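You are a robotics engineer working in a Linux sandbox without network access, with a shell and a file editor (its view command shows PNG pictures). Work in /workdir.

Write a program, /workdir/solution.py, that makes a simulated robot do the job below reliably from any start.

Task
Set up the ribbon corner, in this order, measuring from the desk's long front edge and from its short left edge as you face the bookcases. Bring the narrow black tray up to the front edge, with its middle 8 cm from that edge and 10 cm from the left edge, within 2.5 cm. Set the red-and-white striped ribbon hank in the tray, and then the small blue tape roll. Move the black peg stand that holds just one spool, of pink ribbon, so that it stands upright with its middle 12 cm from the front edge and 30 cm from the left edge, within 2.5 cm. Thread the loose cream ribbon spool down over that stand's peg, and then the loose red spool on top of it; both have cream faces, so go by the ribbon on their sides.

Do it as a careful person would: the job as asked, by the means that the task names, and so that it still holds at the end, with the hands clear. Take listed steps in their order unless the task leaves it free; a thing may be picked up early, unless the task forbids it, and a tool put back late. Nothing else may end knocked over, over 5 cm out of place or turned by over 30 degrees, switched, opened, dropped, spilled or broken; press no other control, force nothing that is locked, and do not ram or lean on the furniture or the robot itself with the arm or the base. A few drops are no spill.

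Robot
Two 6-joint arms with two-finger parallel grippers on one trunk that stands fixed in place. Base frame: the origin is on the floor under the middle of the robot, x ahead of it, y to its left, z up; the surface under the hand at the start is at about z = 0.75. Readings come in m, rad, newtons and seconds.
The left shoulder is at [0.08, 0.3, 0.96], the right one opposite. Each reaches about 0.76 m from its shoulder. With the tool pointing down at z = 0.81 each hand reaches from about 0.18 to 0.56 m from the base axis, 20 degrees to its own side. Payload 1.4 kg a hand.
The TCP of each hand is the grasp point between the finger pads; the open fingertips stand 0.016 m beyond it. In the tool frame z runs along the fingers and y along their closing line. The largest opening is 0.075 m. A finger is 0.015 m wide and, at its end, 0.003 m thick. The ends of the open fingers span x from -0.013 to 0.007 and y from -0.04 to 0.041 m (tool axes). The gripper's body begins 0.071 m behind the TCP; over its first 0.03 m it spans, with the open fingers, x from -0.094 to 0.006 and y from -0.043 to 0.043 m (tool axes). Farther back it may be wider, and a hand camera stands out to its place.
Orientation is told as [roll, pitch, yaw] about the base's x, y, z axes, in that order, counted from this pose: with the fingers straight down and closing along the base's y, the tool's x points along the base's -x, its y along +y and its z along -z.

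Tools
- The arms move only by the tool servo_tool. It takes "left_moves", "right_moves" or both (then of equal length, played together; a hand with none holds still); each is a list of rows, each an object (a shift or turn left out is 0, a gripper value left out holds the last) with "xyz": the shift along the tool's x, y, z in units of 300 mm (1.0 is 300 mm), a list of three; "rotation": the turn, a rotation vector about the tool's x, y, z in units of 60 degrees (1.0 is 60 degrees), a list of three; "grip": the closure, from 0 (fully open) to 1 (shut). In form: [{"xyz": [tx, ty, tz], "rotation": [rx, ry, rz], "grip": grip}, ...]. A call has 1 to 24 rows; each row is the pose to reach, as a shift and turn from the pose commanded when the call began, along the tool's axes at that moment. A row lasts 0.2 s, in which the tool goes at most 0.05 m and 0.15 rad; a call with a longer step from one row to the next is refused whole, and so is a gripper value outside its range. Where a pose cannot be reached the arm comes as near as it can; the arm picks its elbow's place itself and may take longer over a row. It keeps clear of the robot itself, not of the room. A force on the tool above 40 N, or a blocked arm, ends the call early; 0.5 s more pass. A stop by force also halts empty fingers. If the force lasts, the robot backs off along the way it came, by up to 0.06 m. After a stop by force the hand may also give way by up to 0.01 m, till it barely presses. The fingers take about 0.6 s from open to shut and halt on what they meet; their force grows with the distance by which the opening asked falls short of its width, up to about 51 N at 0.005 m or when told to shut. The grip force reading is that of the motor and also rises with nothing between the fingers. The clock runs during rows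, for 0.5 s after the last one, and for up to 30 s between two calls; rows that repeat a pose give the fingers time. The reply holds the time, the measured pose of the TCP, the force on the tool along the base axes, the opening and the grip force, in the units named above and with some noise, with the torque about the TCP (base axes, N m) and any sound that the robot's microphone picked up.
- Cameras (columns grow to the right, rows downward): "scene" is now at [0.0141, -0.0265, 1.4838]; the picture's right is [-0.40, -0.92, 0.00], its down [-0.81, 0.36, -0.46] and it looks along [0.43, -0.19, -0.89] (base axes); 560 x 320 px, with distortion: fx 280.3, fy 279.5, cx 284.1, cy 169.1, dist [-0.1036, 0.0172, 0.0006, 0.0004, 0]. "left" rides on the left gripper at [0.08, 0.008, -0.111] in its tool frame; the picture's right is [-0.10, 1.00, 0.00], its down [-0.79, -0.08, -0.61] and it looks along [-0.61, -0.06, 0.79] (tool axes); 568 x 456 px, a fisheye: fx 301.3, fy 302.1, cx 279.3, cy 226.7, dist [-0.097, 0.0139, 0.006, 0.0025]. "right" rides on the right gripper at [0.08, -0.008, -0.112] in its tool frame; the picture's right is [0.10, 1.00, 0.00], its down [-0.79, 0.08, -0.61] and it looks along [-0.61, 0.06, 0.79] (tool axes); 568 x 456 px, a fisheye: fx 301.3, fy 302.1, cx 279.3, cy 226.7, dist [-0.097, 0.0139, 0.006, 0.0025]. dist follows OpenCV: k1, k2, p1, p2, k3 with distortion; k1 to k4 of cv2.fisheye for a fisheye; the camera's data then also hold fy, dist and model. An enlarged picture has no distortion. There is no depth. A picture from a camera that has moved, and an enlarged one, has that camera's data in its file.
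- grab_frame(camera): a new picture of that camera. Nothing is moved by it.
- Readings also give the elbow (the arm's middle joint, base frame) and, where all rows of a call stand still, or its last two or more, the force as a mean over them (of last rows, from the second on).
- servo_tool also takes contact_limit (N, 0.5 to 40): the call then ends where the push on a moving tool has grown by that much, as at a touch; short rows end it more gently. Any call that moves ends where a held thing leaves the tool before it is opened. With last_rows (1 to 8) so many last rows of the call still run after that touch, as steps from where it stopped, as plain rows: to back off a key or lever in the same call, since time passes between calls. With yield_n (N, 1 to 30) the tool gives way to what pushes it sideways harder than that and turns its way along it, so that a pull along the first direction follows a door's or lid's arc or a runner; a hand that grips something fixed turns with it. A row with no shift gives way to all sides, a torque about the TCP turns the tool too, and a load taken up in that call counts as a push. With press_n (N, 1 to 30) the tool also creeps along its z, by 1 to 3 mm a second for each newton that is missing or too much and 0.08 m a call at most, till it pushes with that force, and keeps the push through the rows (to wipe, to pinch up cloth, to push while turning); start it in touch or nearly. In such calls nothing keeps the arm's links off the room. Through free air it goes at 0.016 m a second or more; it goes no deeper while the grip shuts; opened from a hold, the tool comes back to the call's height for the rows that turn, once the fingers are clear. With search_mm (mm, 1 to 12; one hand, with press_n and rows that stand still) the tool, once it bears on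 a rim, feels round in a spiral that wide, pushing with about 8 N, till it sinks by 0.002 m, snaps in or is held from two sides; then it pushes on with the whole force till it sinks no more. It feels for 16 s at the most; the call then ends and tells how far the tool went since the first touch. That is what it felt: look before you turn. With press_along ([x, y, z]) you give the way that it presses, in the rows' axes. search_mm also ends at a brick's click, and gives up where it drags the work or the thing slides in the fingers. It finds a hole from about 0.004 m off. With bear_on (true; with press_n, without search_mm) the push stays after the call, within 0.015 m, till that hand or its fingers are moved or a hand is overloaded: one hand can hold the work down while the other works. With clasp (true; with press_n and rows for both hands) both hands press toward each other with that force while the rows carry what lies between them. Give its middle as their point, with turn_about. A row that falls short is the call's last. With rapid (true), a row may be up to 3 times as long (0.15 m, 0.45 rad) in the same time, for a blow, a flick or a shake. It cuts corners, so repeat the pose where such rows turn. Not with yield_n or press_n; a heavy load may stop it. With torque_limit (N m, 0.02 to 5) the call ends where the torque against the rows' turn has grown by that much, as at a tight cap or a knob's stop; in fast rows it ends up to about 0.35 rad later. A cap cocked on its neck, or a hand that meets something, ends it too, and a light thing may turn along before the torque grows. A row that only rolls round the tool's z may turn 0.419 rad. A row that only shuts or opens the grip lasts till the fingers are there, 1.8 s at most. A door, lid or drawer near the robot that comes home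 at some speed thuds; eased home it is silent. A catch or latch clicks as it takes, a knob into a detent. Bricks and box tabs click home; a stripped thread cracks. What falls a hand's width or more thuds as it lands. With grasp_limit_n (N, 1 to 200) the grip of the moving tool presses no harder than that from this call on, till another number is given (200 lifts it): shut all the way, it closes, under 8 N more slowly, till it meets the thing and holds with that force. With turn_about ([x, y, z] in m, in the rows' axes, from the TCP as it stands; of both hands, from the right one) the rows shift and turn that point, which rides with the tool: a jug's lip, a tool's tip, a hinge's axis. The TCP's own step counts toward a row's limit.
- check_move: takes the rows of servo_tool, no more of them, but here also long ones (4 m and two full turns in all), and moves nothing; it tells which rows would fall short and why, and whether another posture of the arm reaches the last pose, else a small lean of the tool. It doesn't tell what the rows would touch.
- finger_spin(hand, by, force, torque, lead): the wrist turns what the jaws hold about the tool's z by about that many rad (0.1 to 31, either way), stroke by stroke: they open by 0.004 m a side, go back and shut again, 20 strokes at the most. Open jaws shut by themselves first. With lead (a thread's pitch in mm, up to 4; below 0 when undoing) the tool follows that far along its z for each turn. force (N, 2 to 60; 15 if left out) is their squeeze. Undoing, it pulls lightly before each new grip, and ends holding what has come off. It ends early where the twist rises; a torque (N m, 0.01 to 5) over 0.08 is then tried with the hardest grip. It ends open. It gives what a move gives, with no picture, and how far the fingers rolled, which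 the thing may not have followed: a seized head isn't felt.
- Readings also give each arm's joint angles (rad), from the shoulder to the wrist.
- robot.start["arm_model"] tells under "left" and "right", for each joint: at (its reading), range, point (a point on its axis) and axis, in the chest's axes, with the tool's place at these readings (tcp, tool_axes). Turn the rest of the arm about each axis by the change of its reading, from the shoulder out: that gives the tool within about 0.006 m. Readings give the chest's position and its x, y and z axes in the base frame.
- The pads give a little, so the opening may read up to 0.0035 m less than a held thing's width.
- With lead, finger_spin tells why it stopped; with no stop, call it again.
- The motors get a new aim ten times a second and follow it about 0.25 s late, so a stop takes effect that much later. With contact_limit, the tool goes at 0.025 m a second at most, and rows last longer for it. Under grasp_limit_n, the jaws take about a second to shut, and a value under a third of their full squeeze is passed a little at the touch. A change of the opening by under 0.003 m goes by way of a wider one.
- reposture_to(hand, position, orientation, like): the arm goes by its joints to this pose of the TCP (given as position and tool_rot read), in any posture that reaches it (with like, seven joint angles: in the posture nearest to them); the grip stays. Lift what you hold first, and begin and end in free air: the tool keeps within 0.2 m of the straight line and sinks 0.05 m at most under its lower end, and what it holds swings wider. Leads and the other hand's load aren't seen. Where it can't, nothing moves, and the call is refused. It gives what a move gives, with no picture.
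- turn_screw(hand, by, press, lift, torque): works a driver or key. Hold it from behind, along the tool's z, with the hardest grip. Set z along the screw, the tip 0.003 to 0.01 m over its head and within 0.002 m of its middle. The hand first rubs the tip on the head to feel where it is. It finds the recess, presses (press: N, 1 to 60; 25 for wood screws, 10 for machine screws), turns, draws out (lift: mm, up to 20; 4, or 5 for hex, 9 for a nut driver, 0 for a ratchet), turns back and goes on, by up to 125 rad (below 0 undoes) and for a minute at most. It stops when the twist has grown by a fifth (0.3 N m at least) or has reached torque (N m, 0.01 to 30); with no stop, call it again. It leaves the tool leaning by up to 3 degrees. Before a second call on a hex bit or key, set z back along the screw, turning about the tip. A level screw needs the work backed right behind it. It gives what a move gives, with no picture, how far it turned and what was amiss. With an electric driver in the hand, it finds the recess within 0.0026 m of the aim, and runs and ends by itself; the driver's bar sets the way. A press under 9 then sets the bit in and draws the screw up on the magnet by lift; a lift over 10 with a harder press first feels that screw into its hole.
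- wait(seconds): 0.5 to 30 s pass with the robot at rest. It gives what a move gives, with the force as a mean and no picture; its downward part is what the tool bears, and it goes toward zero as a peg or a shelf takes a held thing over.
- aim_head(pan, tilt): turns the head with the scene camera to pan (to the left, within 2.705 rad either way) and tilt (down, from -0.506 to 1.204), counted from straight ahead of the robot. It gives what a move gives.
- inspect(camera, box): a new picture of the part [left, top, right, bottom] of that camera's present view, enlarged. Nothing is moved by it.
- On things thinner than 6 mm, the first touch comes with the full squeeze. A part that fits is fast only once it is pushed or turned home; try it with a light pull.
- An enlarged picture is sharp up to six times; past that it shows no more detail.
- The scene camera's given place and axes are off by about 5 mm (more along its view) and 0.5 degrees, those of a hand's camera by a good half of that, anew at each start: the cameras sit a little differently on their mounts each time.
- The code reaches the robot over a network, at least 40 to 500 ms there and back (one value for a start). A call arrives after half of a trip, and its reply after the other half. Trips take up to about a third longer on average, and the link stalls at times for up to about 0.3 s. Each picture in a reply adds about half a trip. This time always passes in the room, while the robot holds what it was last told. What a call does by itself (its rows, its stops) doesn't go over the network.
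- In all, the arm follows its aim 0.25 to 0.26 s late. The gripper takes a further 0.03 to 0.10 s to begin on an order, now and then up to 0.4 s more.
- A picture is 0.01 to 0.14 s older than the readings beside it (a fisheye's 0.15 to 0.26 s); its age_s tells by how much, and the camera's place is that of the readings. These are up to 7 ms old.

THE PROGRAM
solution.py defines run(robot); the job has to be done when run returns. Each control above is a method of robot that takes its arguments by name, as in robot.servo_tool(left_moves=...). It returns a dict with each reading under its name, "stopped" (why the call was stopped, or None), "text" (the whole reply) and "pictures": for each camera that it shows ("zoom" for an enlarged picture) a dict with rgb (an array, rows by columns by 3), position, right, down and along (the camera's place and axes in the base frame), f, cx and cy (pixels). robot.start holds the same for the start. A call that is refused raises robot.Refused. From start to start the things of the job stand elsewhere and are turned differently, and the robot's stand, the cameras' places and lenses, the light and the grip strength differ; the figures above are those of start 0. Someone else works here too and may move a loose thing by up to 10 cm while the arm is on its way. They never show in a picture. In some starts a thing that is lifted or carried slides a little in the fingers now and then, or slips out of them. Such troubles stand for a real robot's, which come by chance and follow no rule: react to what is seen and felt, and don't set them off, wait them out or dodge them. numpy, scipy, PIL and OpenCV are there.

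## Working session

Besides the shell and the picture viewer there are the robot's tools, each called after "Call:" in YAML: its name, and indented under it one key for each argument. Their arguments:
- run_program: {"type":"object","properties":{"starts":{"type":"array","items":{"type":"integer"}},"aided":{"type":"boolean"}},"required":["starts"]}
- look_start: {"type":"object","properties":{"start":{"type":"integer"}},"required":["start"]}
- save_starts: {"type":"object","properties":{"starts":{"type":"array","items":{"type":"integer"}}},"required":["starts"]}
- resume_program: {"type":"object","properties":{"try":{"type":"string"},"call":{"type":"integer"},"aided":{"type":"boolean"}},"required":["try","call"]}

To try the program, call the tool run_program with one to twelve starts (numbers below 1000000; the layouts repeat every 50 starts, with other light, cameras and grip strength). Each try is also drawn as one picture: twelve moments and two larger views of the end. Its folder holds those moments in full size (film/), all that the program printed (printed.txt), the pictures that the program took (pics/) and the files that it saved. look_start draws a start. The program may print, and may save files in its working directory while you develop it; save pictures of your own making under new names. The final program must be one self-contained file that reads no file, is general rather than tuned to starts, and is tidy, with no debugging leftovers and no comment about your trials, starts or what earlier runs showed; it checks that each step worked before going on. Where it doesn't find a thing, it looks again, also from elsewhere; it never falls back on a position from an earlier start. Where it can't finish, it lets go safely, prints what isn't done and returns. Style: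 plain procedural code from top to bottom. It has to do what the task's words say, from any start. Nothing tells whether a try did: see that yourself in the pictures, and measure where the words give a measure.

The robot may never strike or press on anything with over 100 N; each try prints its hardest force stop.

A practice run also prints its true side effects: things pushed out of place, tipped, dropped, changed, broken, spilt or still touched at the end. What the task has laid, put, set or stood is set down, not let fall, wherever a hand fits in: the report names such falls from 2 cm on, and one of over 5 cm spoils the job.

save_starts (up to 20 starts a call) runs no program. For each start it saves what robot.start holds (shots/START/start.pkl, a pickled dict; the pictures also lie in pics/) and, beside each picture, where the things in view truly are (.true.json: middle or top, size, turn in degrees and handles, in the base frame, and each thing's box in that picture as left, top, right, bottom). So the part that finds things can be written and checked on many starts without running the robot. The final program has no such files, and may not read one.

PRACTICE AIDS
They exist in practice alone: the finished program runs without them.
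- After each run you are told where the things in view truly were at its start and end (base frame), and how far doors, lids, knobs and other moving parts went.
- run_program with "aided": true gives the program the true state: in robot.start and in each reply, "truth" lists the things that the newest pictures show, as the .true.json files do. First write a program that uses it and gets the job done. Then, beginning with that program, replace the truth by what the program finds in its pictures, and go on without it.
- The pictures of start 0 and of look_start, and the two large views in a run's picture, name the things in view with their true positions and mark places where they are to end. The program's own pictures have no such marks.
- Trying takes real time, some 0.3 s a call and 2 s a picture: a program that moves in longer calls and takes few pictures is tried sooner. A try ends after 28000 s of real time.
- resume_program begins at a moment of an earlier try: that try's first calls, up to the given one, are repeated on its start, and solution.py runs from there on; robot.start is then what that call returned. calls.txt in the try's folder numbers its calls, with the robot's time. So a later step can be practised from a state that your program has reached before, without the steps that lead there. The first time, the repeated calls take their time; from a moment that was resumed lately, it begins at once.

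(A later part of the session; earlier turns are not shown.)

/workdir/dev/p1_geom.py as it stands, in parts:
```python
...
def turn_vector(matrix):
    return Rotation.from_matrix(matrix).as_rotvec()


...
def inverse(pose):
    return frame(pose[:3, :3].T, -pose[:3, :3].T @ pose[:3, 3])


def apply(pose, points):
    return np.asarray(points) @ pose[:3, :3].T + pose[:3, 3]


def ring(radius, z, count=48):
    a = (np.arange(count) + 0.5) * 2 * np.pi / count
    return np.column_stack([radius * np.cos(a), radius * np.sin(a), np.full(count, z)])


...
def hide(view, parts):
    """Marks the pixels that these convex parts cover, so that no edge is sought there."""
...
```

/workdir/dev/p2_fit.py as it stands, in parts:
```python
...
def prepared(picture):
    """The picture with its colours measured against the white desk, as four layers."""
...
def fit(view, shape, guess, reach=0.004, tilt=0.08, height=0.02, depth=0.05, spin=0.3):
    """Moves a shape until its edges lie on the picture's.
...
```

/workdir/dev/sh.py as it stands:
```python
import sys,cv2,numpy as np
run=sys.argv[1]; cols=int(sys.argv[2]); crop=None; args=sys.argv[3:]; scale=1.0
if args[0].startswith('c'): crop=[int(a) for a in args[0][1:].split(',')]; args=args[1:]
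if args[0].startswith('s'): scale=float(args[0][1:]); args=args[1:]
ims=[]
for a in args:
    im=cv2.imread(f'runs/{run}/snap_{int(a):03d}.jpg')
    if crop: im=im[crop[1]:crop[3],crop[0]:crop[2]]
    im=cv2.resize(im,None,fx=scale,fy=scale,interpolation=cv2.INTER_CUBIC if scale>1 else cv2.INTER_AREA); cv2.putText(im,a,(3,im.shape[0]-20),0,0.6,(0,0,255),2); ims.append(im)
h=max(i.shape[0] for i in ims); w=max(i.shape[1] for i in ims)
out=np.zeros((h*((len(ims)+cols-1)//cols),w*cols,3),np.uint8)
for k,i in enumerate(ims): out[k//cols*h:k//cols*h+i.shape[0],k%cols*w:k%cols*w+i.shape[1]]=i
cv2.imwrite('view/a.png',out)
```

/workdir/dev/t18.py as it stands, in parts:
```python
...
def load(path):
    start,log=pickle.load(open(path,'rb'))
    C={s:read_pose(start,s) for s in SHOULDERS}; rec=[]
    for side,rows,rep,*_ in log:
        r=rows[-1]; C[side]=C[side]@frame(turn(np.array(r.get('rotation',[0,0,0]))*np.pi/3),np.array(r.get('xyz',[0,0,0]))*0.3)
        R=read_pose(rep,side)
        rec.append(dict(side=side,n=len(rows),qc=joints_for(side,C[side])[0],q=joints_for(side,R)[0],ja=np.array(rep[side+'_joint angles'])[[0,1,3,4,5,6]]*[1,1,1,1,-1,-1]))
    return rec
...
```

```bash
cd /workdir; grep -v "snap\|tilt \[.*rows\|  = \|rel \|look left\|look right\|mount" runs/018_start0/dev_log.txt | cut -c1-170 | head -220
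```

```text
  69.0 desk raw [0.2919 0.1997] -0.004 closer (array([0.2919, 0.1987]), np.float64(-0.004))
  69.0   redness 0.811302661895752
  69.0   redness -0.027436621487140656
  69.0 STEP hank
  69.0  plan hank: cost 0.32 left pick [ 0.589  0.166  0.77  -0.868  0.489  0.   ] place [ 0.369  0.056  0.774 -0.012  0.489  0.   ] width 0.027
  69.0  travel left to [ 0.589  0.166  0.822 -0.868  0.489  0.   ] z=0.923 stops=2 cost=0.37
  86.0   settle left n=1 miss=[-0.4  0.2 -1.7] twist=0.2
  86.0   over rim: miss [ 0.9 -0.   1.4]
  88.3   lower left miss=[-0.3  0.5 -1.5] F=[-0.8, 0.1, 1.3]
  89.8   lower left miss=[ 1.2 -0.6  2.1] F=[-2.8, 1.1, 2.0]
  89.8   settle left n=0 miss=[ 1.2 -0.6  1.1] twist=0.4
  89.8   at grip: seen=True miss [-1.   0.1 -0.9]
  92.7   shut: 0.0245 force 29.9
  94.4    in hand hank: [-0.2  0.  -0.1] rot [ 0.  -1.1  0. ] at [ 4.2 -0.8 10.6]
  94.4  travel left to [ 0.369  0.056  0.803 -0.012  0.467  0.   ] z=0.803 stops=2 cost=0.27
 100.3   over compartment: [ 1.9  6.1 28.5]
 103.8   settle left n=2 miss=[ 0.5 -0.1 -0. ] twist=0.2
 103.8    in hand hank: [ 0.4  0.  -0.5] rot [0.  0.2 0. ] at [ 4.6 -0.8 10.1]
 103.8   over compartment: [-1.   0.3 17.2]
 109.0   settle left n=3 miss=[ 0.3 -0.1  0.6] twist=0.2
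 109.0   over compartment: [-0.3  0.2 15.9]
 111.1   lower left miss=[ 0.2 -1.3  1.4] F=[-0.4, 1.8, 1.2]
 112.4   lower left miss=[ 0.2  0.2 -1.3] F=[-3.1, 4.2, 1.9]
 112.4   over compartment: [0.  0.1 3.3]
 118.1  travel left to [ 0.33  0.43  0.92 -0.   -0.    0.  ] z=0.920 stops=2 cost=0.38
 124.5 STEP roll
 124.5  plan roll: cost 0.08 right pick [ 0.49  -0.034  0.77   1.571  0.262  0.   ] place [0.371 0.099 0.774 1.557 0.262 0.   ] width 0.035
 124.5  travel right to [ 0.49  -0.034  0.823  1.571  0.262  0.   ] z=0.919 stops=2 cost=0.44
 139.4   settle right n=2 miss=[ 0.4 -0.1  1. ] twist=0.1
 139.4   over rim: miss [-0.2 -0.4 -0.6]
 141.5   lower right miss=[ 1.5 -0.2  0.2] F=[-2.1, -0.7, 2.4]
 143.0   lower right miss=[ 0.3  0.3 -0.3] F=[-2.8, -2.8, 1.6]
 143.0   settle right n=0 miss=[ 0.3  0.3 -1.3] twist=0.4
 143.0   at grip: seen=True miss [ 0.9 -0.3  0.8]
 145.9   shut: 0.0347 force 30.5
 147.6    in hand roll: [ 0.6  0.  -0.1] rot [0.  0.2 0. ] at [ 3.6 -0.2 10.1]
 147.6  travel right to [0.371 0.101 0.803 1.557 0.267 0.   ] z=0.818 stops=2 cost=0.24
 153.9   over compartment: [ 1.6 -4.9 33.3]
 156.2   settle right n=1 miss=[-0.4  0.4 -0. ] twist=0.4
 156.2    in hand roll: [ 0.2  0.  -0.3] rot [0.  0.2 0. ] at [ 3.8 -0.3  9.8]
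 156.2   over compartment: [ 0.6 -0.5 17. ]
 159.0   lower right miss=[-0.6 -0.1 -8.4] F=[-4.5, -5.5, 4.8]
 159.0   over compartment: [ 0.8 -0.6 16.2]
 166.7   settle right n=4 miss=[-0.3 -0.4 -0.4] twist=0.1
 166.7    in hand roll: [0. 0. 0.] rot [ 0.  -0.1 -0. ] at [ 3.8 -0.3  9.9]
 166.7   over compartment: [-0.4  0.5 16.7]
 169.5   lower right miss=[ 0.4 -0.4 -8.4] F=[1.4, 2.7, 5.9]
 169.5   over compartment: [-0.3  0.7 16.2]
 179.6   settle right n=6 miss=[ 0.4 -0.2  1. ] twist=0.3
 179.6    in hand roll: [-0.  0. -0.] rot [ 0.  -0.2 -0. ] at [ 3.8 -0.3  9.8]
 179.6   over compartment: [-1.9 -3.3 14.7]
 186.1   settle right n=4 miss=[-0.1 -0.3  0. ] twist=0.2
 186.1   over compartment: [ 0.5 -0.6 16.7]
 192.0   settle right n=4 miss=[-0.1 -0.3 -0. ] twist=0.1
 192.0   over compartment: [ 0.5  0.  16.6]
 194.2   lower right miss=[-0.5  0.  -8.5] F=[-1.5, -3.3, 3.2]
 194.2   over compartment: [ 0.5  0.4 16.4]
 204.2   settle right n=6 miss=[0.1 0.2 1. ] twist=0.1
 204.2    in hand roll: [-0.  0.  0.] rot [ 0.  -0.2 -0. ] at [ 3.8 -0.3  9.9]
 204.2   over compartment: [-1.5  1.8 15.1]
 210.7   settle right n=4 miss=[ 0.1  0.1 -0.5] twist=0.2
 210.7   over compartment: [ 0.4 -0.  16.7]
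 212.9   lower right miss=[-2.6 -3.3 -8.2] F=[0.0, 0.6, 3.1]
 212.9   over compartment: [ 3.   3.9 16. ]
 221.5   settle right n=5 miss=[ 0.3  0.1 -0.1] twist=0.2
 221.5    in hand roll: [0. 0. 0.] rot [ 0.  -0.1 -0. ] at [ 3.8 -0.3  9.9]
 221.5   over compartment: [ 1.1 -1.1 16.4]
 228.3   settle right n=4 miss=[ 0.4  0.2 -0.3] twist=0.1
 228.3   over compartment: [-0.6 -0.9 16.7]
 230.2   settle right n=1 miss=[ 0.1 -0.5 -0. ] twist=0.1
 230.2   over compartment: [ 0.1  0.7 16.7]
 232.4   lower right miss=[-0.3 -0.9 -8.7] F=[3.0, 3.4, 5.6]
 232.4   over compartment: [ 0.1  1.2 16.9]
 234.6 SETBACK the roll does not go into the tray
 234.6  travel right to [ 0.489 -0.033  0.788  1.571  0.261  0.002] z=0.805 stops=2 cost=0.27
 243.3   settle right n=2 miss=[-1.1 -1.  -1.9] twist=0.3
 248.0  travel right to [ 0.33 -0.43  0.92 -0.   -0.    0.  ] z=0.920 stops=2 cost=0.43
 254.9 STEP roll
 254.9  plan roll: cost 0.08 right pick [ 0.486 -0.027  0.77   1.571  0.262  0.   ] place [0.372 0.102 0.774 1.546 0.262 0.   ] width 0.035
 254.9  travel right to [ 0.486 -0.027  0.823  1.571  0.262  0.   ] z=0.919 stops=2 cost=0.43
 270.3   settle right n=2 miss=[-0.1  0.1  0.5] twist=0.2
 270.3   over rim: miss [ 0.  -0.6 -0.7]
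 272.5   lower right miss=[ 0.4  1.5 -0.4] F=[-1.3, -0.1, 1.6]
 274.0   lower right miss=[-0.3 -0.1  1.4] F=[-0.2, 0.3, 1.5]
 274.0   settle right n=0 miss=[-0.3 -0.1  0.4] twist=0.1
 274.0   at grip: seen=True miss [-0.5  1.3 -0.6]
 276.3   shut: 0.0347 force 33.5
 278.0    in hand roll: [ 0.8  0.  -0.2] rot [-0.  -0.4  0. ] at [ 1.2 -0.2  8.5]
 278.0  travel right to [0.371 0.102 0.801 1.546 0.252 0.   ] z=0.816 stops=2 cost=0.23
 284.4   over compartment: [ 3.4 -0.5 32. ]
 287.9   settle right n=2 miss=[-0.4 -0.1 -0.5] twist=0.2
 287.9    in hand roll: [ 0.2  0.  -0.4] rot [0.  0.2 0. ] at [ 1.4 -0.2  8. ]
 287.9   over compartment: [ 0.2 -0.3 17.7]
 290.9   lower right miss=[-0.2 -0.2 -8.7] F=[0.9, -1.0, 4.6]
 290.9   over compartment: [ 0.7  0.1 16.8]
 300.9   settle right n=6 miss=[ 0.6 -0.3 -0.2] twist=0.1
 300.9    in hand roll: [-0.1  0.   0. ] rot [-0.  -0.3  0. ] at [ 1.3 -0.1  8.1]
 300.9   over compartment: [-1.5  1.3 16.4]
 310.1   settle right n=6 miss=[0.2 0.  1.1] twist=0.0
 310.1   over compartment: [-1.   0.5 14.6]
 314.6   settle right n=3 miss=[-0.2 -0.4 -0.6] twist=0.2
 314.6   over compartment: [ 0.   0.6 17.2]
 316.8   lower right miss=[-0.8 -1.5 -8.4] F=[1.6, 3.8, 4.3]
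 316.8   over compartment: [-0.1  1.  16.3]
 326.8   settle right n=6 miss=[-0.2  0.3  0.2] twist=0.1
 326.8    in hand roll: [ 0.  0. -0.] rot [-0. -0.  0.] at [ 1.4 -0.1  8. ]
 326.8   over compartment: [ 1.2 -0.8 16.4]
 329.4   settle right n=1 miss=[-0.   0.2 -0. ] twist=0.0
 329.4   over compartment: [ 0.9 -1.1 16.4]
 334.0   settle right n=3 miss=[0.5 0.1 0. ] twist=0.1
 334.0   over compartment: [-0.6 -0.3 16.3]
 336.2   lower right miss=[ 0.3  0.3 -8.4] F=[-4.2, -4.6, 4.4]
 336.2   over compartment: [-0.3 -0.2 16.6]
 343.7   settle right n=4 miss=[ 0.1 -0.2 -0.4] twist=0.1
 343.7    in hand roll: [ 0.  0. -0.] rot [-0.  -0.1  0. ] at [ 1.4 -0.1  8. ]
 343.7   over compartment: [-1.7  2.3 16.6]
 352.8   settle right n=6 miss=[0.6 0.7 2.5] twist=0.2
 352.8   over compartment: [ 0.3  1.6 13.5]
 361.2   settle right n=6 miss=[-0.1 -0.4 -0.5] twist=0.1
 361.2   over compartment: [ 0.   1.1 17.4]
 363.2   settle right n=1 miss=[ 0.1 -0.5 -0.5] twist=0.1
 363.2   over compartment: [-0.2  0.6 17.1]
 365.4   lower right miss=[ 0.2  0.8 -0.8] F=[-0.5, 0.2, 1.6]
 366.9   lower right miss=[ 0.2 -0.3 -1.6] F=[-4.9, -6.0, 2.3]
 366.9   over compartment: [-0.3  0.4  3.7]
 373.8  travel right to [ 0.33 -0.43  0.92 -0.   -0.    0.  ] z=0.920 stops=2 cost=0.53
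 382.6 STEP stand
 382.6  plan stand: cost 0.24 right pick [ 0.571 -0.118  0.872 -0.     0.489  0.   ] place [ 0.409 -0.102  0.872 -0.004  0.489  0.   ] width 0.008
 382.6  travel right to [ 0.571 -0.118  0.947 -0.     0.489  0.   ] z=0.947 stops=2 cost=0.40
 401.4   settle right n=6 miss=[ 0.5  0.2 -0.3] twist=0.1
 401.4   over rim: miss [-0.4 -0.2  0.7]
 403.7   lower right miss=[-0.7 -0.3 -3.4] F=[2.3, 0.8, 1.0]
 406.2   lower right miss=[-0.3 -0.1 -0.1] F=[0.3, -0.2, 1.7]
 406.2   settle right n=0 miss=[-0.3 -0.1 -1.1] twist=0.3
 406.2   at grip: seen=True miss [0.4 0.5 1. ]
 409.0   shut: 0.0066 force 37.7
 410.7    in hand stand: [-0.3  0.   0.4] rot [ 0.  -0.3  0. ] at [ 52.5   0.1 107.8]
 410.7  travel right to [ 0.408 -0.102  0.89  -0.004  0.479  0.   ] z=0.890 stops=2 cost=0.16
 415.5    in hand stand: [-0.  0.  0.] rot [-0.  -0.1  0. ] at [ 52.5  -0.  107.8]
 418.3   settle right n=1 miss=[0.2 0.5 0.2] twist=0.6
 420.3   settle right n=1 miss=[ 0.   0.3 -0.2] twist=0.2
 425.4  travel right to [ 0.33 -0.43  0.92 -0.   -0.    0.  ] z=0.938 stops=2 cost=0.35
 431.6 STEP cream spool
 431.6  plan cream spool: cost 2.47 right pick [ 0.514 -0.242  0.77  -1.309 -0.28   0.   ] place [ 0.409 -0.103  0.801 -1.309 -0.28   0.   ] width 0.068
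 431.6  travel left to [ 0.436  0.029  0.98  -1.83   0.785  0.   ] z=0.980 stops=2 cost=0.41
 441.3  travel right to [ 0.514 -0.242  0.83  -1.309 -0.28   0.   ] z=0.920 stops=2 cost=0.26
 456.2   settle right n=3 miss=[ 0.2 -0.9  1.1] twist=0.3
 456.2   over rim: miss [-1.   0.1 -1.9]
 458.3   lower right miss=[-1.4  0.1 -1.5] F=[1.0, 0.8, 1.5]
 460.2   lower right miss=[ 0.7  0.4 -0. ] F=[-0.2, 1.0, 1.2]
 460.2   settle right n=0 miss=[ 0.7  0.4 -1. ] twist=0.1
 460.2   at grip: seen=True miss [-1.6  0.7  0.7]
 462.7   shut: 0.0668 force 30.5
 464.4    in hand cream spool: [1.1 0.  0.3] rot [-0.   0.1 -0. ] at [-2.7  0.2  9.4]
 464.4  travel right to [ 0.409 -0.102  0.933 -1.309 -0.281  0.   ] z=0.933 stops=2 cost=0.17
 471.1    left: across 2.21 on stand [  1.4  -3.8 165.1] tilt [ 0.2  0.2 -0. ] stand [ 0.4099 -0.1035  0.75  ]
 471.1    scene: across -5.37 on stand [  0.7  -5.8 166.4] tilt [ 0.4 -0.8  0. ] stand [ 0.4118 -0.1031  0.7448]
 471.1   spool offset [ 0.84 -5.84  0.  ] height 0.1651 force [4.9, 1.9, 0.2]
 479.1   settle right n=5 miss=[0.5 0.4 0.4] twist=0.2
 479.1    left: across -0.63 on stand [ -0.4   0.9 146.1] tilt [ 0.1  0.2 -0. ] stand [ 0.4098 -0.1044  0.7493]
 479.1    scene: across 0.23 on stand [ -0.9   0.5 147. ] tilt [ 0.5 -1.   0. ] stand [ 0.4119 -0.1031  0.7448]
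 479.1   spool offset [-0.55  0.39  0.  ] height 0.1461 force [0.6, 0.4, -1.0]
 488.2   settle right n=6 miss=[ 0.4 -0.4 -1. ] twist=0.0
 488.2    left: across -0.37 on stand [ -0.1   1.  143.2] tilt [ 0.1  0.3 -0. ] stand [ 0.4099 -0.1044  0.7492]
 488.2    scene: across 0.31 on stand [ -0.5   0.5 143.6] tilt [ 0.4 -0.7  0. ] stand [ 0.4116 -0.1031  0.7452]
 488.2   spool offset [-0.28  0.39  0.  ] height 0.1432 force [-4.1, -0.6, -1.3]
 490.8   settle right n=1 miss=[ 0.  -0.4  0.3] twist=0.1
 490.8    left: across -0.41 on stand [ -0.5  -0.4 133.8] tilt [ 0.1  0.2 -0. ] stand [ 0.4099 -0.1041  0.7495]
 490.8    scene: across 0.35 on stand [ -0.5   0.5 135.1] tilt [ 0.4 -1.   0. ] stand [ 0.4115 -0.103   0.7455]
 490.8   spool offset [-0.31  0.45  0.  ] height 0.1338 force [0.3, 0.6, 0.9]
 493.6   settle right n=1 miss=[0.8 0.  0.7] twist=0.2
 493.6    left: across -1.07 on stand [ -1.4  -1.3 121.2] tilt [ 0.2 -0.1  0. ] stand [ 0.4098 -0.1043  0.7493]
 493.6    in hand cream spool: [0.  0.  0.1] rot [-0.   0.1 -0. ] at [-2.7  0.1  9.5]
 493.6    left: across -1.04 on stand [ -1.4  -1.  121. ] tilt [ 0.2  0.  -0. ] stand [ 0.41   -0.1038  0.7496]
 493.6    in hand cream spool: [-0.  0.  0.] rot [-0.  0. -0.] at [-2.7  0.1  9.5]
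 493.6    left: across -1.03 on stand [ -1.2  -0.4 121.3] tilt [ 0.2  0.  -0. ] stand [ 0.4099 -0.104   0.7496]
 493.6    in hand cream spool: [-0.  0. -0.] rot [ 0. -0.  0.] at [-2.8  0.1  9.5]
 493.6 SETBACK the spool and the peg are not both in sight
 493.6  travel right to [ 0.513 -0.242  0.791 -1.306 -0.279 -0.002] z=0.936 stops=2 cost=0.36
 507.9   settle right n=1 miss=[0.  0.8 0.5] twist=0.1
 512.2  travel left to [ 0.33  0.43  0.92 -0.   -0.    0.  ] z=0.981 stops=2 cost=0.41
 521.0  travel right to [ 0.33 -0.43  0.92 -0.   -0.    0.  ] z=0.920 stops=2 cost=0.26
 527.2 STEP cream spool
 527.2  plan cream spool: cost 2.47 right pick [ 0.513 -0.244  0.77  -1.309 -0.28   0.   ] place [ 0.409 -0.103  0.801 -1.309 -0.28   0.   ] width 0.068
 527.2  travel left to [ 0.436  0.029  0.98  -1.83   0.785  0.   ] z=0.980 stops=2 cost=0.41
 536.7  travel right to [ 0.513 -0.244  0.83  -1.309 -0.28   0.   ] z=0.923 stops=2 cost=0.26
 551.4   settle right n=3 miss=[-0.5  0.1  1.6] twist=0.3
 551.4   over rim: miss [-0.7 -0.5 -2.5]
 553.6   lower right miss=[-0.5 -0.2 -4.4] F=[-2.8, 0.0, 1.9]
 563.1   settle right n=6 miss=[-0.4  0.4  0. ] twist=0.2
 563.1   over rim: miss [-0.5 -0.5 -0.1]
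 565.5   lower right miss=[-0.1 -0.5 -2.8] F=[-1.2, 0.9, 2.2]
 567.4   lower right miss=[ 2.4 -0.4  2.2] F=[-3.1, 0.7, 0.7]
 568.7   settle right n=1 miss=[-0.6  0.4  1. ] twist=0.3
 568.7   at grip: seen=True miss [ 0.5 -0.2 -1.1]
 570.8   shut: 0.0668 force 33.5
 572.5    in hand cream spool: [0.7 0.  0. ] rot [ 0.  -0.1  0. ] at [-0.2  0.1  7.8]
 572.5  travel right to [ 0.409 -0.103  0.931 -1.309 -0.279  0.   ] z=0.931 stops=2 cost=0.17
 580.7    left: across 1.19 on stand [  1.   -0.5 163.3] tilt [-0.3  0.1  0. ] stand [ 0.4098 -0.1025  0.7504]
 580.7    scene: across -3.32 on stand [  0.1  -3.5 164.1] tilt [-0.1 -0.7 -0. ] stand [ 0.4117 -0.1032  0.7446]
 580.7   spool offset [ 0.3  -3.54  0.  ] height 0.1633 force [2.1, 0.6, -0.3]
 583.5   settle right n=1 miss=[-0.  -0.  -0.7] twist=0.3
 583.5    left: across 0.35 on stand [  1.    2.3 147.7] tilt [-0.6  0.4 -0. ] stand [ 0.4096 -0.1038  0.7494]
 583.5    scene: across 0.13 on stand [  0.3   0.  148.3] tilt [-0.1 -1.  -0. ] stand [ 0.4118 -0.1032  0.7446]
 583.5   spool offset [0.37 0.04 0.  ] height 0.1477 force [0.1, -0.7, 1.0]
 591.3   settle right n=5 miss=[-0.1  0.1 -0.2] twist=0.1
 591.3    left: across -0.63 on stand [ -0.7  -0.3 140.4] tilt [-0.4  0.3 -0. ] stand [ 0.4095 -0.1037  0.7494]
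 591.3    scene: across 0.37 on stand [ -1.    0.7 142.2] tilt [-0.4 -0.8 -0. ] stand [ 0.4116 -0.1032  0.745 ]
 591.3   spool offset [-0.51  0.53  0.  ] height 0.1404 force [2.7, -0.2, -1.1]
 599.1   settle right n=5 miss=[-0.1 -0.2  0.2] twist=0.2
 599.1    left: across -0.17 on stand [  0.1   1.2 142.5] tilt [-0.6  0.6 -0. ] stand [ 0.4097 -0.1035  0.7496]
 599.1    scene: across 0.63 on stand [ -0.8   0.9 144.2] tilt [-0.5 -0.5 -0. ] stand [ 0.4117 -0.1032  0.7449]
 599.1   spool offset [-0.    0.65  0.  ] height 0.1425 force [0.5, -0.1, 0.6]
 603.0   settle right n=2 miss=[ 0.6 -0.3  1.4] twist=0.1
 603.0    left: across -0.95 on stand [ -0.9   0.2 133.5] tilt [-0.6  0.5 -0. ] stand [ 0.4097 -0.1034  0.7495]
 603.0    scene: across 0.07 on stand [ -0.4   0.2 133.7] tilt [-0.3 -0.6 -0. ] stand [ 0.4114 -0.1031  0.7454]
 603.0   spool offset [-0.9   0.32  0.  ] height 0.1335 force [-0.3, 0.3, 1.4]
 605.7   settle right n=1 miss=[ 0.1 -0.1 -0.3] twist=0.1
 605.7    left: across -0.23 on stand [ -0.4  -0.4 121.9] tilt [-0.5  0.6 -0. ] stand [ 0.4097 -0.1034  0.7495]
 605.7    in hand cream spool: [ 0.1  0.  -0.1] rot [-0.   0.1 -0. ] at [-0.2  0.   7.7]
```

View /workdir/runs/018_start0/film.png

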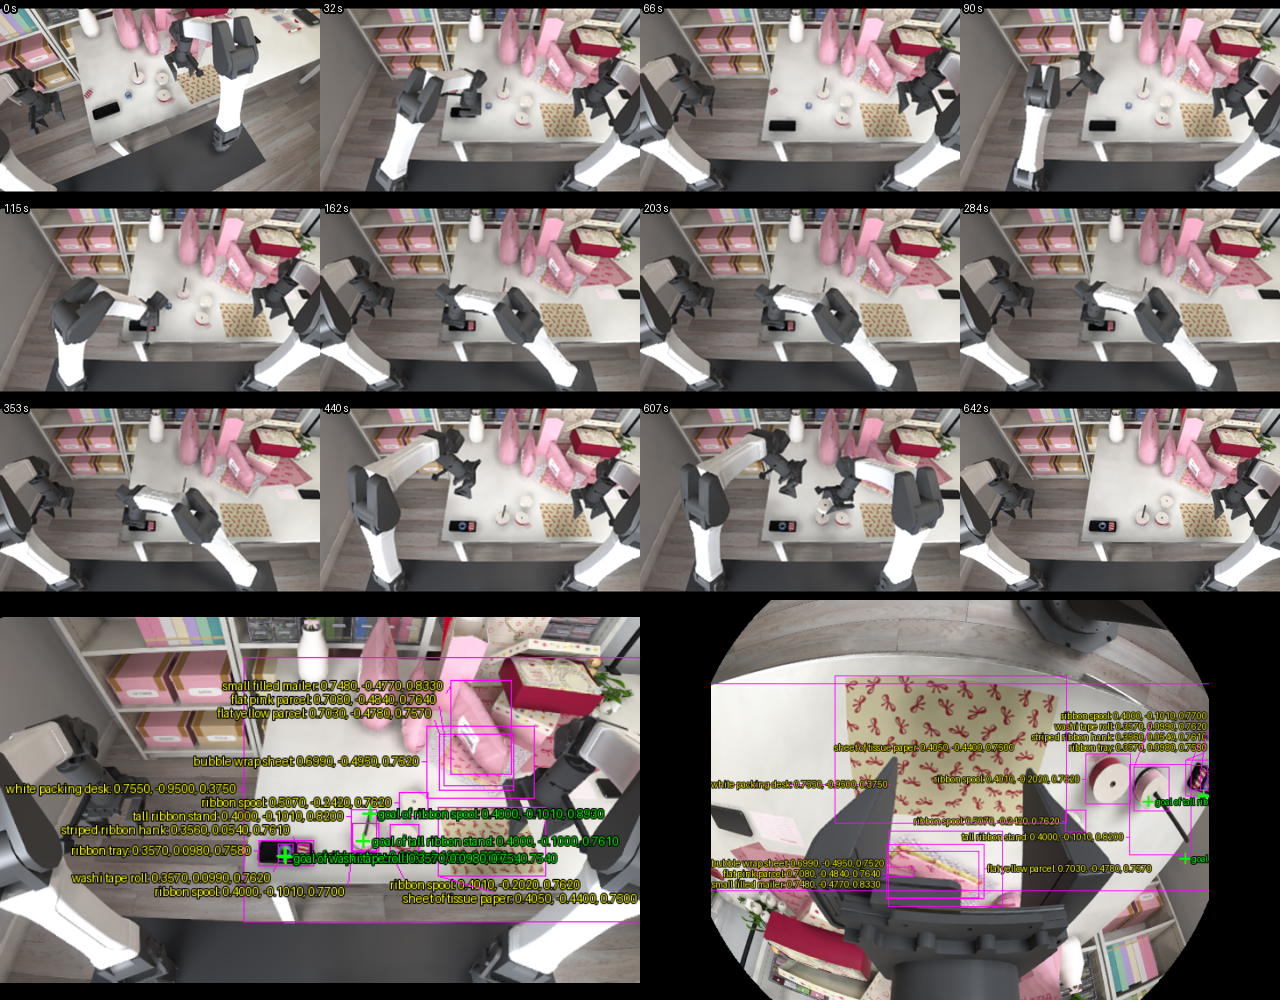

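```bash
cd /workdir; awk '$1>124 && $1<170' runs/018_start0/dev_log.txt | grep -v "  = " | cut -c1-150 | head -120
```

```text
 124.5     snap 13 tray 1.00
 124.5     snap 13 hank 0.98
 124.5     snap 13 roll 0.87
 124.5     snap 13 stand 0.92
 124.5     snap 13 cream spool 0.94
 124.5     snap 13 red spool 1.00
 124.5 STEP roll
 124.5  plan roll: cost 0.08 right pick [ 0.49  -0.034  0.77   1.571  0.262  0.   ] place [0.371 0.099 0.774 1.557 0.262 0.   ] width 0.035
 124.5  travel right to [ 0.49  -0.034  0.823  1.571  0.262  0.   ] z=0.919 stops=2 cost=0.44
 132.3    mount [2.17 3.24 1.98] share 0.89
 132.3     snap 14 roll 0.92
 132.3    rel roll [17.   7.3 61.5] zoom=False
 132.3    roll: tilt [2.5 0.7] pos [ 7.2 -1.2 -4.1] rows=5 chi=1
 132.3   look right: ['roll'] errors [-0.7  0.6 -0.3 -0.8  0.5  0.1] [ 1.8  0.1 -0.1]
 134.4    mount [2.23 3.25 1.93] share 0.94
 134.4     snap 15 roll 0.92
 134.4    rel roll [ 6.3 -3.2 36.4] zoom=False
 134.4    roll: tilt [1.5 0.8] pos [ 0.6 -1.1  0.4] rows=5 chi=0
 134.4   look right: ['roll'] errors [-0.9  0.6 -0.3 -0.8  0.9 -0.1] [ 1.8 -0.3 -0.1]
 139.4   settle right n=2 miss=[ 0.4 -0.1  1. ] twist=0.1
 139.4     snap 16 roll 0.92
 139.4    rel roll [ 7.7 -1.5 28.7] zoom=False
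 139.4    roll: tilt [1.  0.6] pos [-0.  -0.1  0.4] rows=5 chi=0
 139.4   look right: ['roll'] errors [-1.   0.5 -0.2 -0.9  1.1 -0.1] [ 1.7 -0.4 -0.1]
 139.4   over rim: miss [-0.2 -0.4 -0.6]
 141.5   lower right miss=[ 1.5 -0.2  0.2] F=[-2.1, -0.7, 2.4]
 143.0   lower right miss=[ 0.3  0.3 -0.3] F=[-2.8, -2.8, 1.6]
 143.0   settle right n=0 miss=[ 0.3  0.3 -1.3] twist=0.4
 143.0     snap 17 roll 0.93
 143.0    rel roll [ 4.1 -1.5 12.9] zoom=True
 143.0    roll: tilt [0.3 0.8] pos [ 0.   0.9 -0.3] rows=5 chi=0
 143.0   look right: ['roll'] errors [-1.   0.6 -0.3 -0.8  1.2 -0.1] [ 2.1 -0.1 -0.1]
 143.0   at grip: seen=True miss [ 0.9 -0.3  0.8]
 145.9   shut: 0.0347 force 30.5
 147.6     snap 18 roll 1.00
 147.6    in hand roll: [ 0.6  0.  -0.1] rot [0.  0.2 0. ] at [ 3.6 -0.2 10.1]
 147.6  travel right to [0.371 0.101 0.803 1.557 0.267 0.   ] z=0.818 stops=2 cost=0.24
 153.9     snap 19 tray 1.00
 153.9    rel tray [ 9.4  0.3 47.5] zoom=False
 153.9     snap 19 hank 0.77
 153.9    rel hank [50.8 -1.9 32.1] zoom=False
 153.9    tray: tilt [0.4 1.2] pos [ 0.4 -4.4  2.4] rows=5 chi=3
 153.9    hank: tilt [-1.6  1.6] pos [-2.4 -1.7  0. ] rows=5 chi=1
 153.9   look right: ['tray', 'hank'] errors [-0.8  0.2  0.  -0.5  2.  -0.8] [ 7.4 -5.  -0. ]
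 153.9   over compartment: [ 1.6 -4.9 33.3]
 156.2   settle right n=1 miss=[-0.4  0.4 -0. ] twist=0.4
 156.2     snap 20 roll 1.00
 156.2    in hand roll: [ 0.2  0.  -0.3] rot [0.  0.2 0. ] at [ 3.8 -0.3  9.8]
 156.2     snap 21 tray 1.00
 156.2    rel tray [ 9.  -0.6 30.2] zoom=False
 156.2     snap 21 hank 0.77
 156.2    rel hank [50.7 -1.5 14.8] zoom=False
 156.2    tray: tilt [0.1 0.4] pos [0.1 0.2 0.5] rows=5 chi=0
 156.2    hank: tilt [-2.2  0.5] pos [ 0.1  0.2 -0.5] rows=5 chi=0
 156.2   look right: ['tray', 'hank'] errors [-0.8  0.2  0.  -0.4  2.1 -0.8] [ 7.6 -4.7 -0. ]
 156.2   over compartment: [ 0.6 -0.5 17. ]
 159.0   lower right miss=[-0.6 -0.1 -8.4] F=[-4.5, -5.5, 4.8]
 159.0     snap 22 tray 1.00
 159.0    rel tray [ 9.4 -0.4 29.6] zoom=False
 159.0     snap 22 hank 0.77
 159.0    rel hank [51.1 -1.1 14. ] zoom=False
 159.0    hank: tilt [-2.5  0.4] pos [ 0.2 -0.5 -0.2] rows=5 chi=0
 159.0    tray: tilt [-0.   0.1] pos [ 0.2 -0.3  0.8] rows=5 chi=0
 159.0   look right: ['tray', 'hank'] errors [-0.9  0.2  0.  -0.4  2.1 -0.8] [ 7.8 -4.8  0. ]
 159.0   over compartment: [ 0.8 -0.6 16.2]
 166.7   settle right n=4 miss=[-0.3 -0.4 -0.4] twist=0.1
 166.7     snap 23 roll 1.00
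 166.7    in hand roll: [0. 0. 0.] rot [ 0.  -0.1 -0. ] at [ 3.8 -0.3  9.9]
 166.7     snap 24 tray 1.00
 166.7    rel tray [ 8.5 -1.7 29.8] zoom=False
 166.7     snap 24 hank 0.77
 166.7    rel hank [50.2 -2.2 14.2] zoom=False
 166.7    hank: tilt [-2.5  0.7] pos [-0.7  0.1 -0.6] rows=5 chi=0
 166.7    tray: tilt [0.  0.1] pos [-0.3  0.2  0.5] rows=5 chi=0
 166.7   look right: ['tray', 'hank'] errors [-0.9  0.2  0.  -0.4  2.2 -0.8] [ 7.7 -4.8  0. ]
 166.7   over compartment: [-0.4  0.5 16.7]
 169.5   lower right miss=[ 0.4 -0.4 -8.4] F=[1.4, 2.7, 5.9]
 169.5     snap 25 tray 1.00
 169.5    rel tray [ 8.5 -1.6 29.7] zoom=False
 169.5     snap 25 hank 0.76
 169.5    rel hank [50.2 -2.2 14. ] zoom=False
 169.5    hank: tilt [-2.4  1.1] pos [ 0.   0.2 -0.1] rows=5 chi=0
 169.5    tray: tilt [0.1 0.1] pos [0.  0.2 0.7] rows=5 chi=0
 169.5   look right: ['tray', 'hank'] errors [-0.9  0.1  0.  -0.3  2.2 -0.8] [ 7.7 -4.8  0. ]
 169.5   over compartment: [-0.3  0.7 16.2]
```

```bash
cd /workdir; python3 dev/sh.py 018_start0 3 17 18 20 > /dev/null; cp view/a.png view/b.png; python3 dev/sh.py 018_start0 2 c170,60,400,260 s3.5 21 22 
```

```text
(no output)
```

View /workdir/view/b.png

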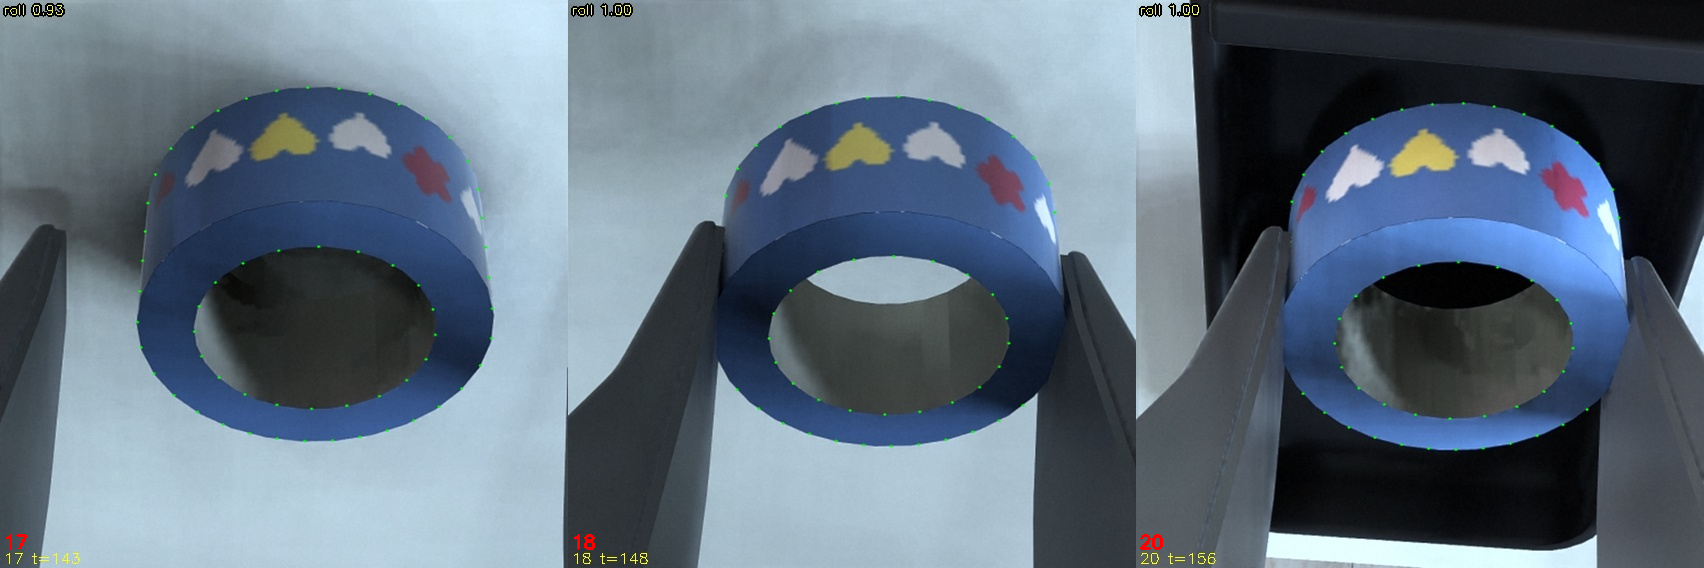

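View /workdir/view/a.png

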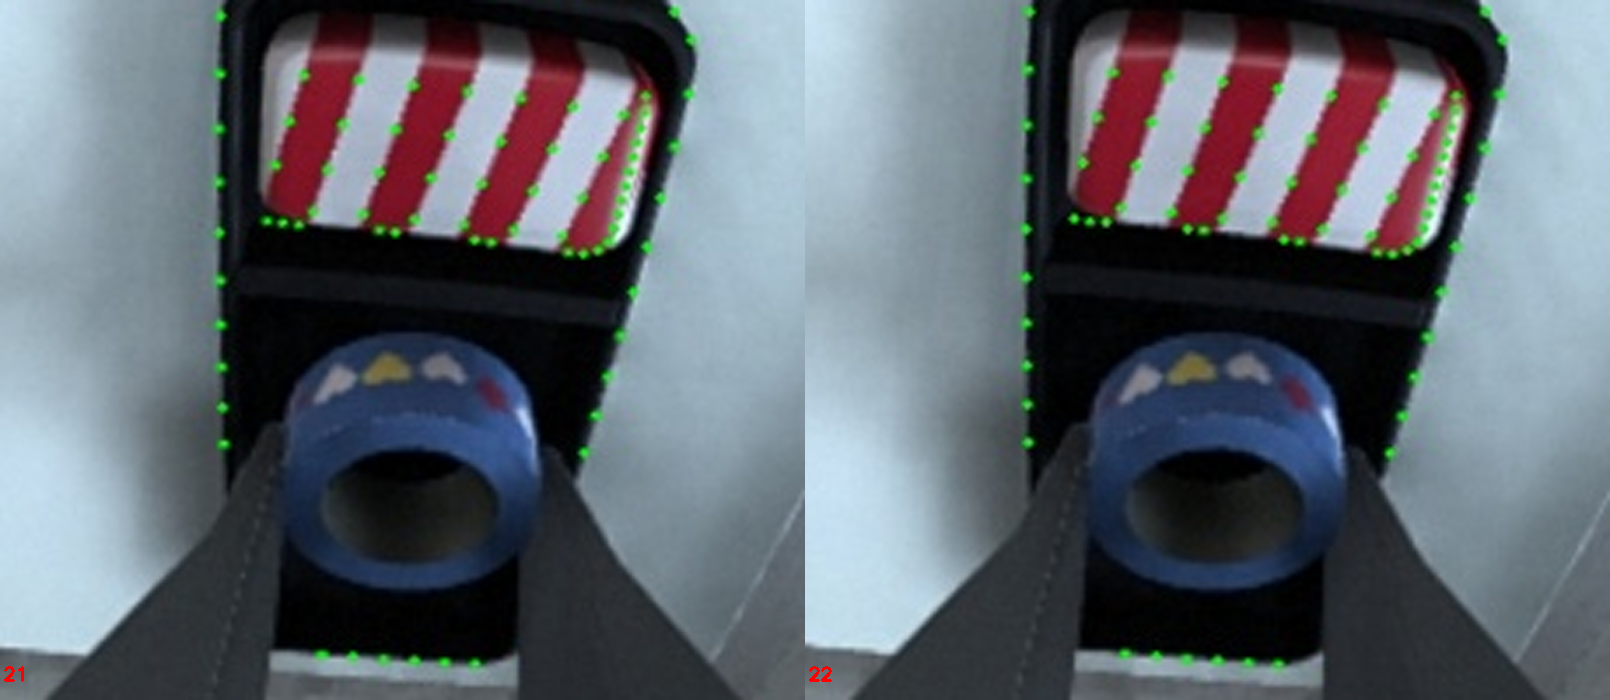

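```bash
cd /workdir; python3 - <<'E'
import json,glob
for s in range(0,12):
    f=sorted(glob.glob(f'shots/{s}/pics/*scene.true.json'))[0]
    d=json.load(open(f)); 
    print(s,[(t['name'][:12],t['size'],t.get('foot_top_z')) for t in d['things'] if any(k in t['name'] for k in ('washi','spool','stand')) and 'centre' in t][:3])
E
cat > dev/t23.py <<'E'
src=open('dev/t22.py').read().split("if __name__")[0]; exec(src)
for n in (20,23,26):
    try: v,kind,pose,things=pickle.load(open(f'runs/018_start0/view_{n:03d}.pkl','rb'))
    except FileNotFoundError: continue
    h=v['hidden']; v=prepared(v); v['hidden']=h
    hide(v,[apply(pose,np.vstack([ring(0.019,z) for z in (-0.009,0.009)]))])
    print('roll',(inverse(v['tool'])@pose)[:3,3]*1e3,'f',v['f'])
    p,share,cov=fit(v,tray_edges,things['tray'],0.003,0.01)
    print(n,share,(inverse(v['tool'])@things['tray'])[:3,3]*1e3,(inverse(v['tool'])@p)[:3,3]*1e3,np.sqrt(np.diag(cov))[3:]*1e3, np.degrees(turn_vector(p[:3,:3])))
E
python3 dev/t23.py; ls runs/018_start0/pics | head -30
```

```text
0 [('washi tape r', [0.035, 0.035, 0.016], [0.75, 0.766]), ('tall ribbon ', [0.068, 0.068, 0.14], [0.75, 0.89]), ('ribbon spool', [0.068, 0.068, 0.023], [0.75, 0.773])]
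1 [('washi tape r', [0.035, 0.035, 0.016], [0.75, 0.766]), ('tall ribbon ', [0.068, 0.068, 0.14], [0.75, 0.89]), ('ribbon spool', [0.068, 0.068, 0.023], [0.75, 0.773])]
2 [('washi tape r', [0.035, 0.035, 0.016], [0.75, 0.766]), ('tall ribbon ', [0.068, 0.068, 0.14], [0.75, 0.89]), ('ribbon spool', [0.068, 0.068, 0.023], [0.75, 0.773])]
3 [('washi tape r', [0.035, 0.035, 0.016], [0.75, 0.766]), ('tall ribbon ', [0.068, 0.068, 0.14], [0.75, 0.89]), ('ribbon spool', [0.068, 0.068, 0.023], [0.75, 0.773])]
4 [('washi tape r', [0.035, 0.035, 0.016], [0.75, 0.766]), ('tall ribbon ', [0.068, 0.068, 0.14], [0.75, 0.89]), ('ribbon spool', [0.068, 0.068, 0.023], [0.75, 0.773])]
5 [('washi tape r', [0.035, 0.035, 0.016], [0.75, 0.766]), ('tall ribbon ', [0.068, 0.068, 0.14], [0.75, 0.89]), ('ribbon spool', [0.068, 0.068, 0.023], [0.75, 0.773])]
6 [('washi tape r', [0.035, 0.035, 0.016], [0.75, 0.766]), ('tall ribbon ', [0.068, 0.068, 0.14], [0.75, 0.89]), ('ribbon spool', [0.068, 0.068, 0.023], [0.75, 0.773])]
7 [('washi tape r', [0.035, 0.035, 0.016], [0.75, 0.766]), ('tall ribbon ', [0.068, 0.068, 0.14], [0.75, 0.89]), ('ribbon spool', [0.068, 0.068, 0.023], [0.75, 0.773])]
8 [('washi tape r', [0.035, 0.035, 0.016], [0.75, 0.766]), ('tall ribbon ', [0.068, 0.068, 0.14], [0.75, 0.89]), ('ribbon spool', [0.068, 0.068, 0.023], [0.75, 0.773])]
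9 [('washi tape r', [0.035, 0.035, 0.016], [0.75, 0.766]), ('tall ribbon ', [0.068, 0.068, 0.14], [0.75, 0.89]), ('ribbon spool', [0.068, 0.068, 0.023], [0.75, 0.773])]
10 [('washi tape r', [0.035, 0.035, 0.016], [0.75, 0.766]), ('tall ribbon ', [0.068, 0.068, 0.14], [0.75, 0.89]), ('ribbon spool', [0.068, 0.068, 0.023], [0.75, 0.773])]
11 [('washi tape r', [0.035, 0.035, 0.016], [0.75, 0.766]), ('tall ribbon ', [0.068, 0.068, 0.14], [0.75, 0.89]), ('ribbon spool', [0.068, 0.068, 0.023], [0.75, 0.773])]
roll [ 3.7964 -0.3208  9.8484] f 1395.6
20 1.0 [ 8.6647 -0.7296 29.82  ] [ 9.1057 -0.2031 29.1752] [0.0413 0.8566 0.2138] [-0.1108  0.0047  0.8944]
roll [ 3.8167 -0.2518  9.8541] f 1395.6
23 1.0 [ 8.2902 -0.9503 29.7508] [ 8.5686 -1.3037 28.8437] [0.0393 0.8878 0.1974] [0.0138 0.2234 0.8642]
roll [ 3.7784 -0.3115  9.8387] f 1395.6
26 1.0 [10.7619 -1.356  27.7986] [ 7.2788 -2.6274 27.1509] [0.0366 0.7763 0.1871] [0.1312 0.2436 0.3726]
049_left.json
049_left.png
050_right.json
050_right.png
057_scene.json
057_scene.png
058_zoom.json
058_zoom.png
059_zoom.json
059_zoom.png
063_left.json
063_left.png
065_left.json
065_left.png
069_left.json
069_left.png
073_zoom.json
073_zoom.png
076_zoom.json
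076_zoom.png
080_left.json
080_left.png
084_zoom.json
084_zoom.png
085_left.json
085_left.png
090_left.json
090_left.png
093_left.json
093_left.png
```

```bash
cd /workdir; awk '$1>364 && $1<374' runs/018_start0/dev_log.txt | grep -v "  = " | cut -c1-150; grep "rel roll\|roll: tilt" runs/018_start0/dev_log.txt | tail -30
```

```text
 365.4   lower right miss=[ 0.2  0.8 -0.8] F=[-0.5, 0.2, 1.6]
 366.9   lower right miss=[ 0.2 -0.3 -1.6] F=[-4.9, -6.0, 2.3]
 366.9     snap 65 tray 1.00
 366.9    rel tray [ 0.9 -1.3 16.1] zoom=False
 366.9     snap 65 hank 0.79
 366.9    rel hank [42.8 -2.   1.7] zoom=False
 366.9    tray: tilt [-0.2 -0.3] pos [-0.1  0.1  0.4] rows=5 chi=0
 366.9    hank: tilt [-3.  -0.1] pos [-0.   0.2 -0.4] rows=5 chi=1
 366.9   look right: ['tray', 'hank'] errors [-0.5 -0.2  0.7 -0.7  2.2 -0.7] [ 9.7 -3.8 -0.1]
 366.9   over compartment: [-0.3  0.4  3.7]
 373.8    mount [2.24 3.24 1.97] share 1.00
 373.8     snap 66 tray 1.00
 373.8    rel tray [ 8.2  0.5 43. ] zoom=False
 373.8     snap 66 roll 0.90
 373.8    rel roll [ 9.3  0.5 33.1] zoom=False
 373.8     snap 66 hank 0.78
 373.8    rel hank [49.8 -0.9 28.5] zoom=False
 373.8    hank: tilt [-1.7  0.7] pos [ 2.2  1.4 -1.2] rows=5 chi=1
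 373.8    roll: tilt [ 0.9 -0.4] pos [ 1.4  1.8 -5.7] rows=5 chi=11
 373.8    tray: tilt [ 0.1 -0.3] pos [1.6 1.5 2.2] rows=5 chi=3
 373.8   look right: ['tray', 'roll', 'hank'] errors [-0.6 -0.1  1.  -1.1  2.1 -0.7] [11.  -2.5  0. ]
 373.8  travel right to [ 0.33 -0.43  0.92 -0.   -0.    0.  ] z=0.920 stops=2 cost=0.53
 132.3    rel roll [17.   7.3 61.5] zoom=False
 132.3    roll: tilt [2.5 0.7] pos [ 7.2 -1.2 -4.1] rows=5 chi=1
 134.4    rel roll [ 6.3 -3.2 36.4] zoom=False
 134.4    roll: tilt [1.5 0.8] pos [ 0.6 -1.1  0.4] rows=5 chi=0
 139.4    rel roll [ 7.7 -1.5 28.7] zoom=False
 139.4    roll: tilt [1.  0.6] pos [-0.  -0.1  0.4] rows=5 chi=0
 143.0    rel roll [ 4.1 -1.5 12.9] zoom=True
 143.0    roll: tilt [0.3 0.8] pos [ 0.   0.9 -0.3] rows=5 chi=0
 262.8    rel roll [20.3 -2.8 58.4] zoom=False
 262.8    roll: tilt [ 0.5 -0.5] pos [-1.7  3.1 -3.3] rows=5 chi=3
 264.9    rel roll [13.9 -4.2 38.2] zoom=False
 264.9    roll: tilt [ 0.4 -0.6] pos [-1.3  2.3 -0.4] rows=5 chi=1
 270.3    rel roll [ 7.5 -1.3 28.5] zoom=False
 270.3    roll: tilt [ 0.2 -0.6] pos [-0.7  0.3 -0.2] rows=5 chi=0
 274.0    rel roll [ 2.8  0.3 11.4] zoom=True
 274.0    roll: tilt [-0.3 -0.7] pos [ 1.  -0.5 -0.4] rows=5 chi=0
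 373.8    rel roll [ 9.3  0.5 33.1] zoom=False
 373.8    roll: tilt [ 0.9 -0.4] pos [ 1.4  1.8 -5.7] rows=5 chi=11
```

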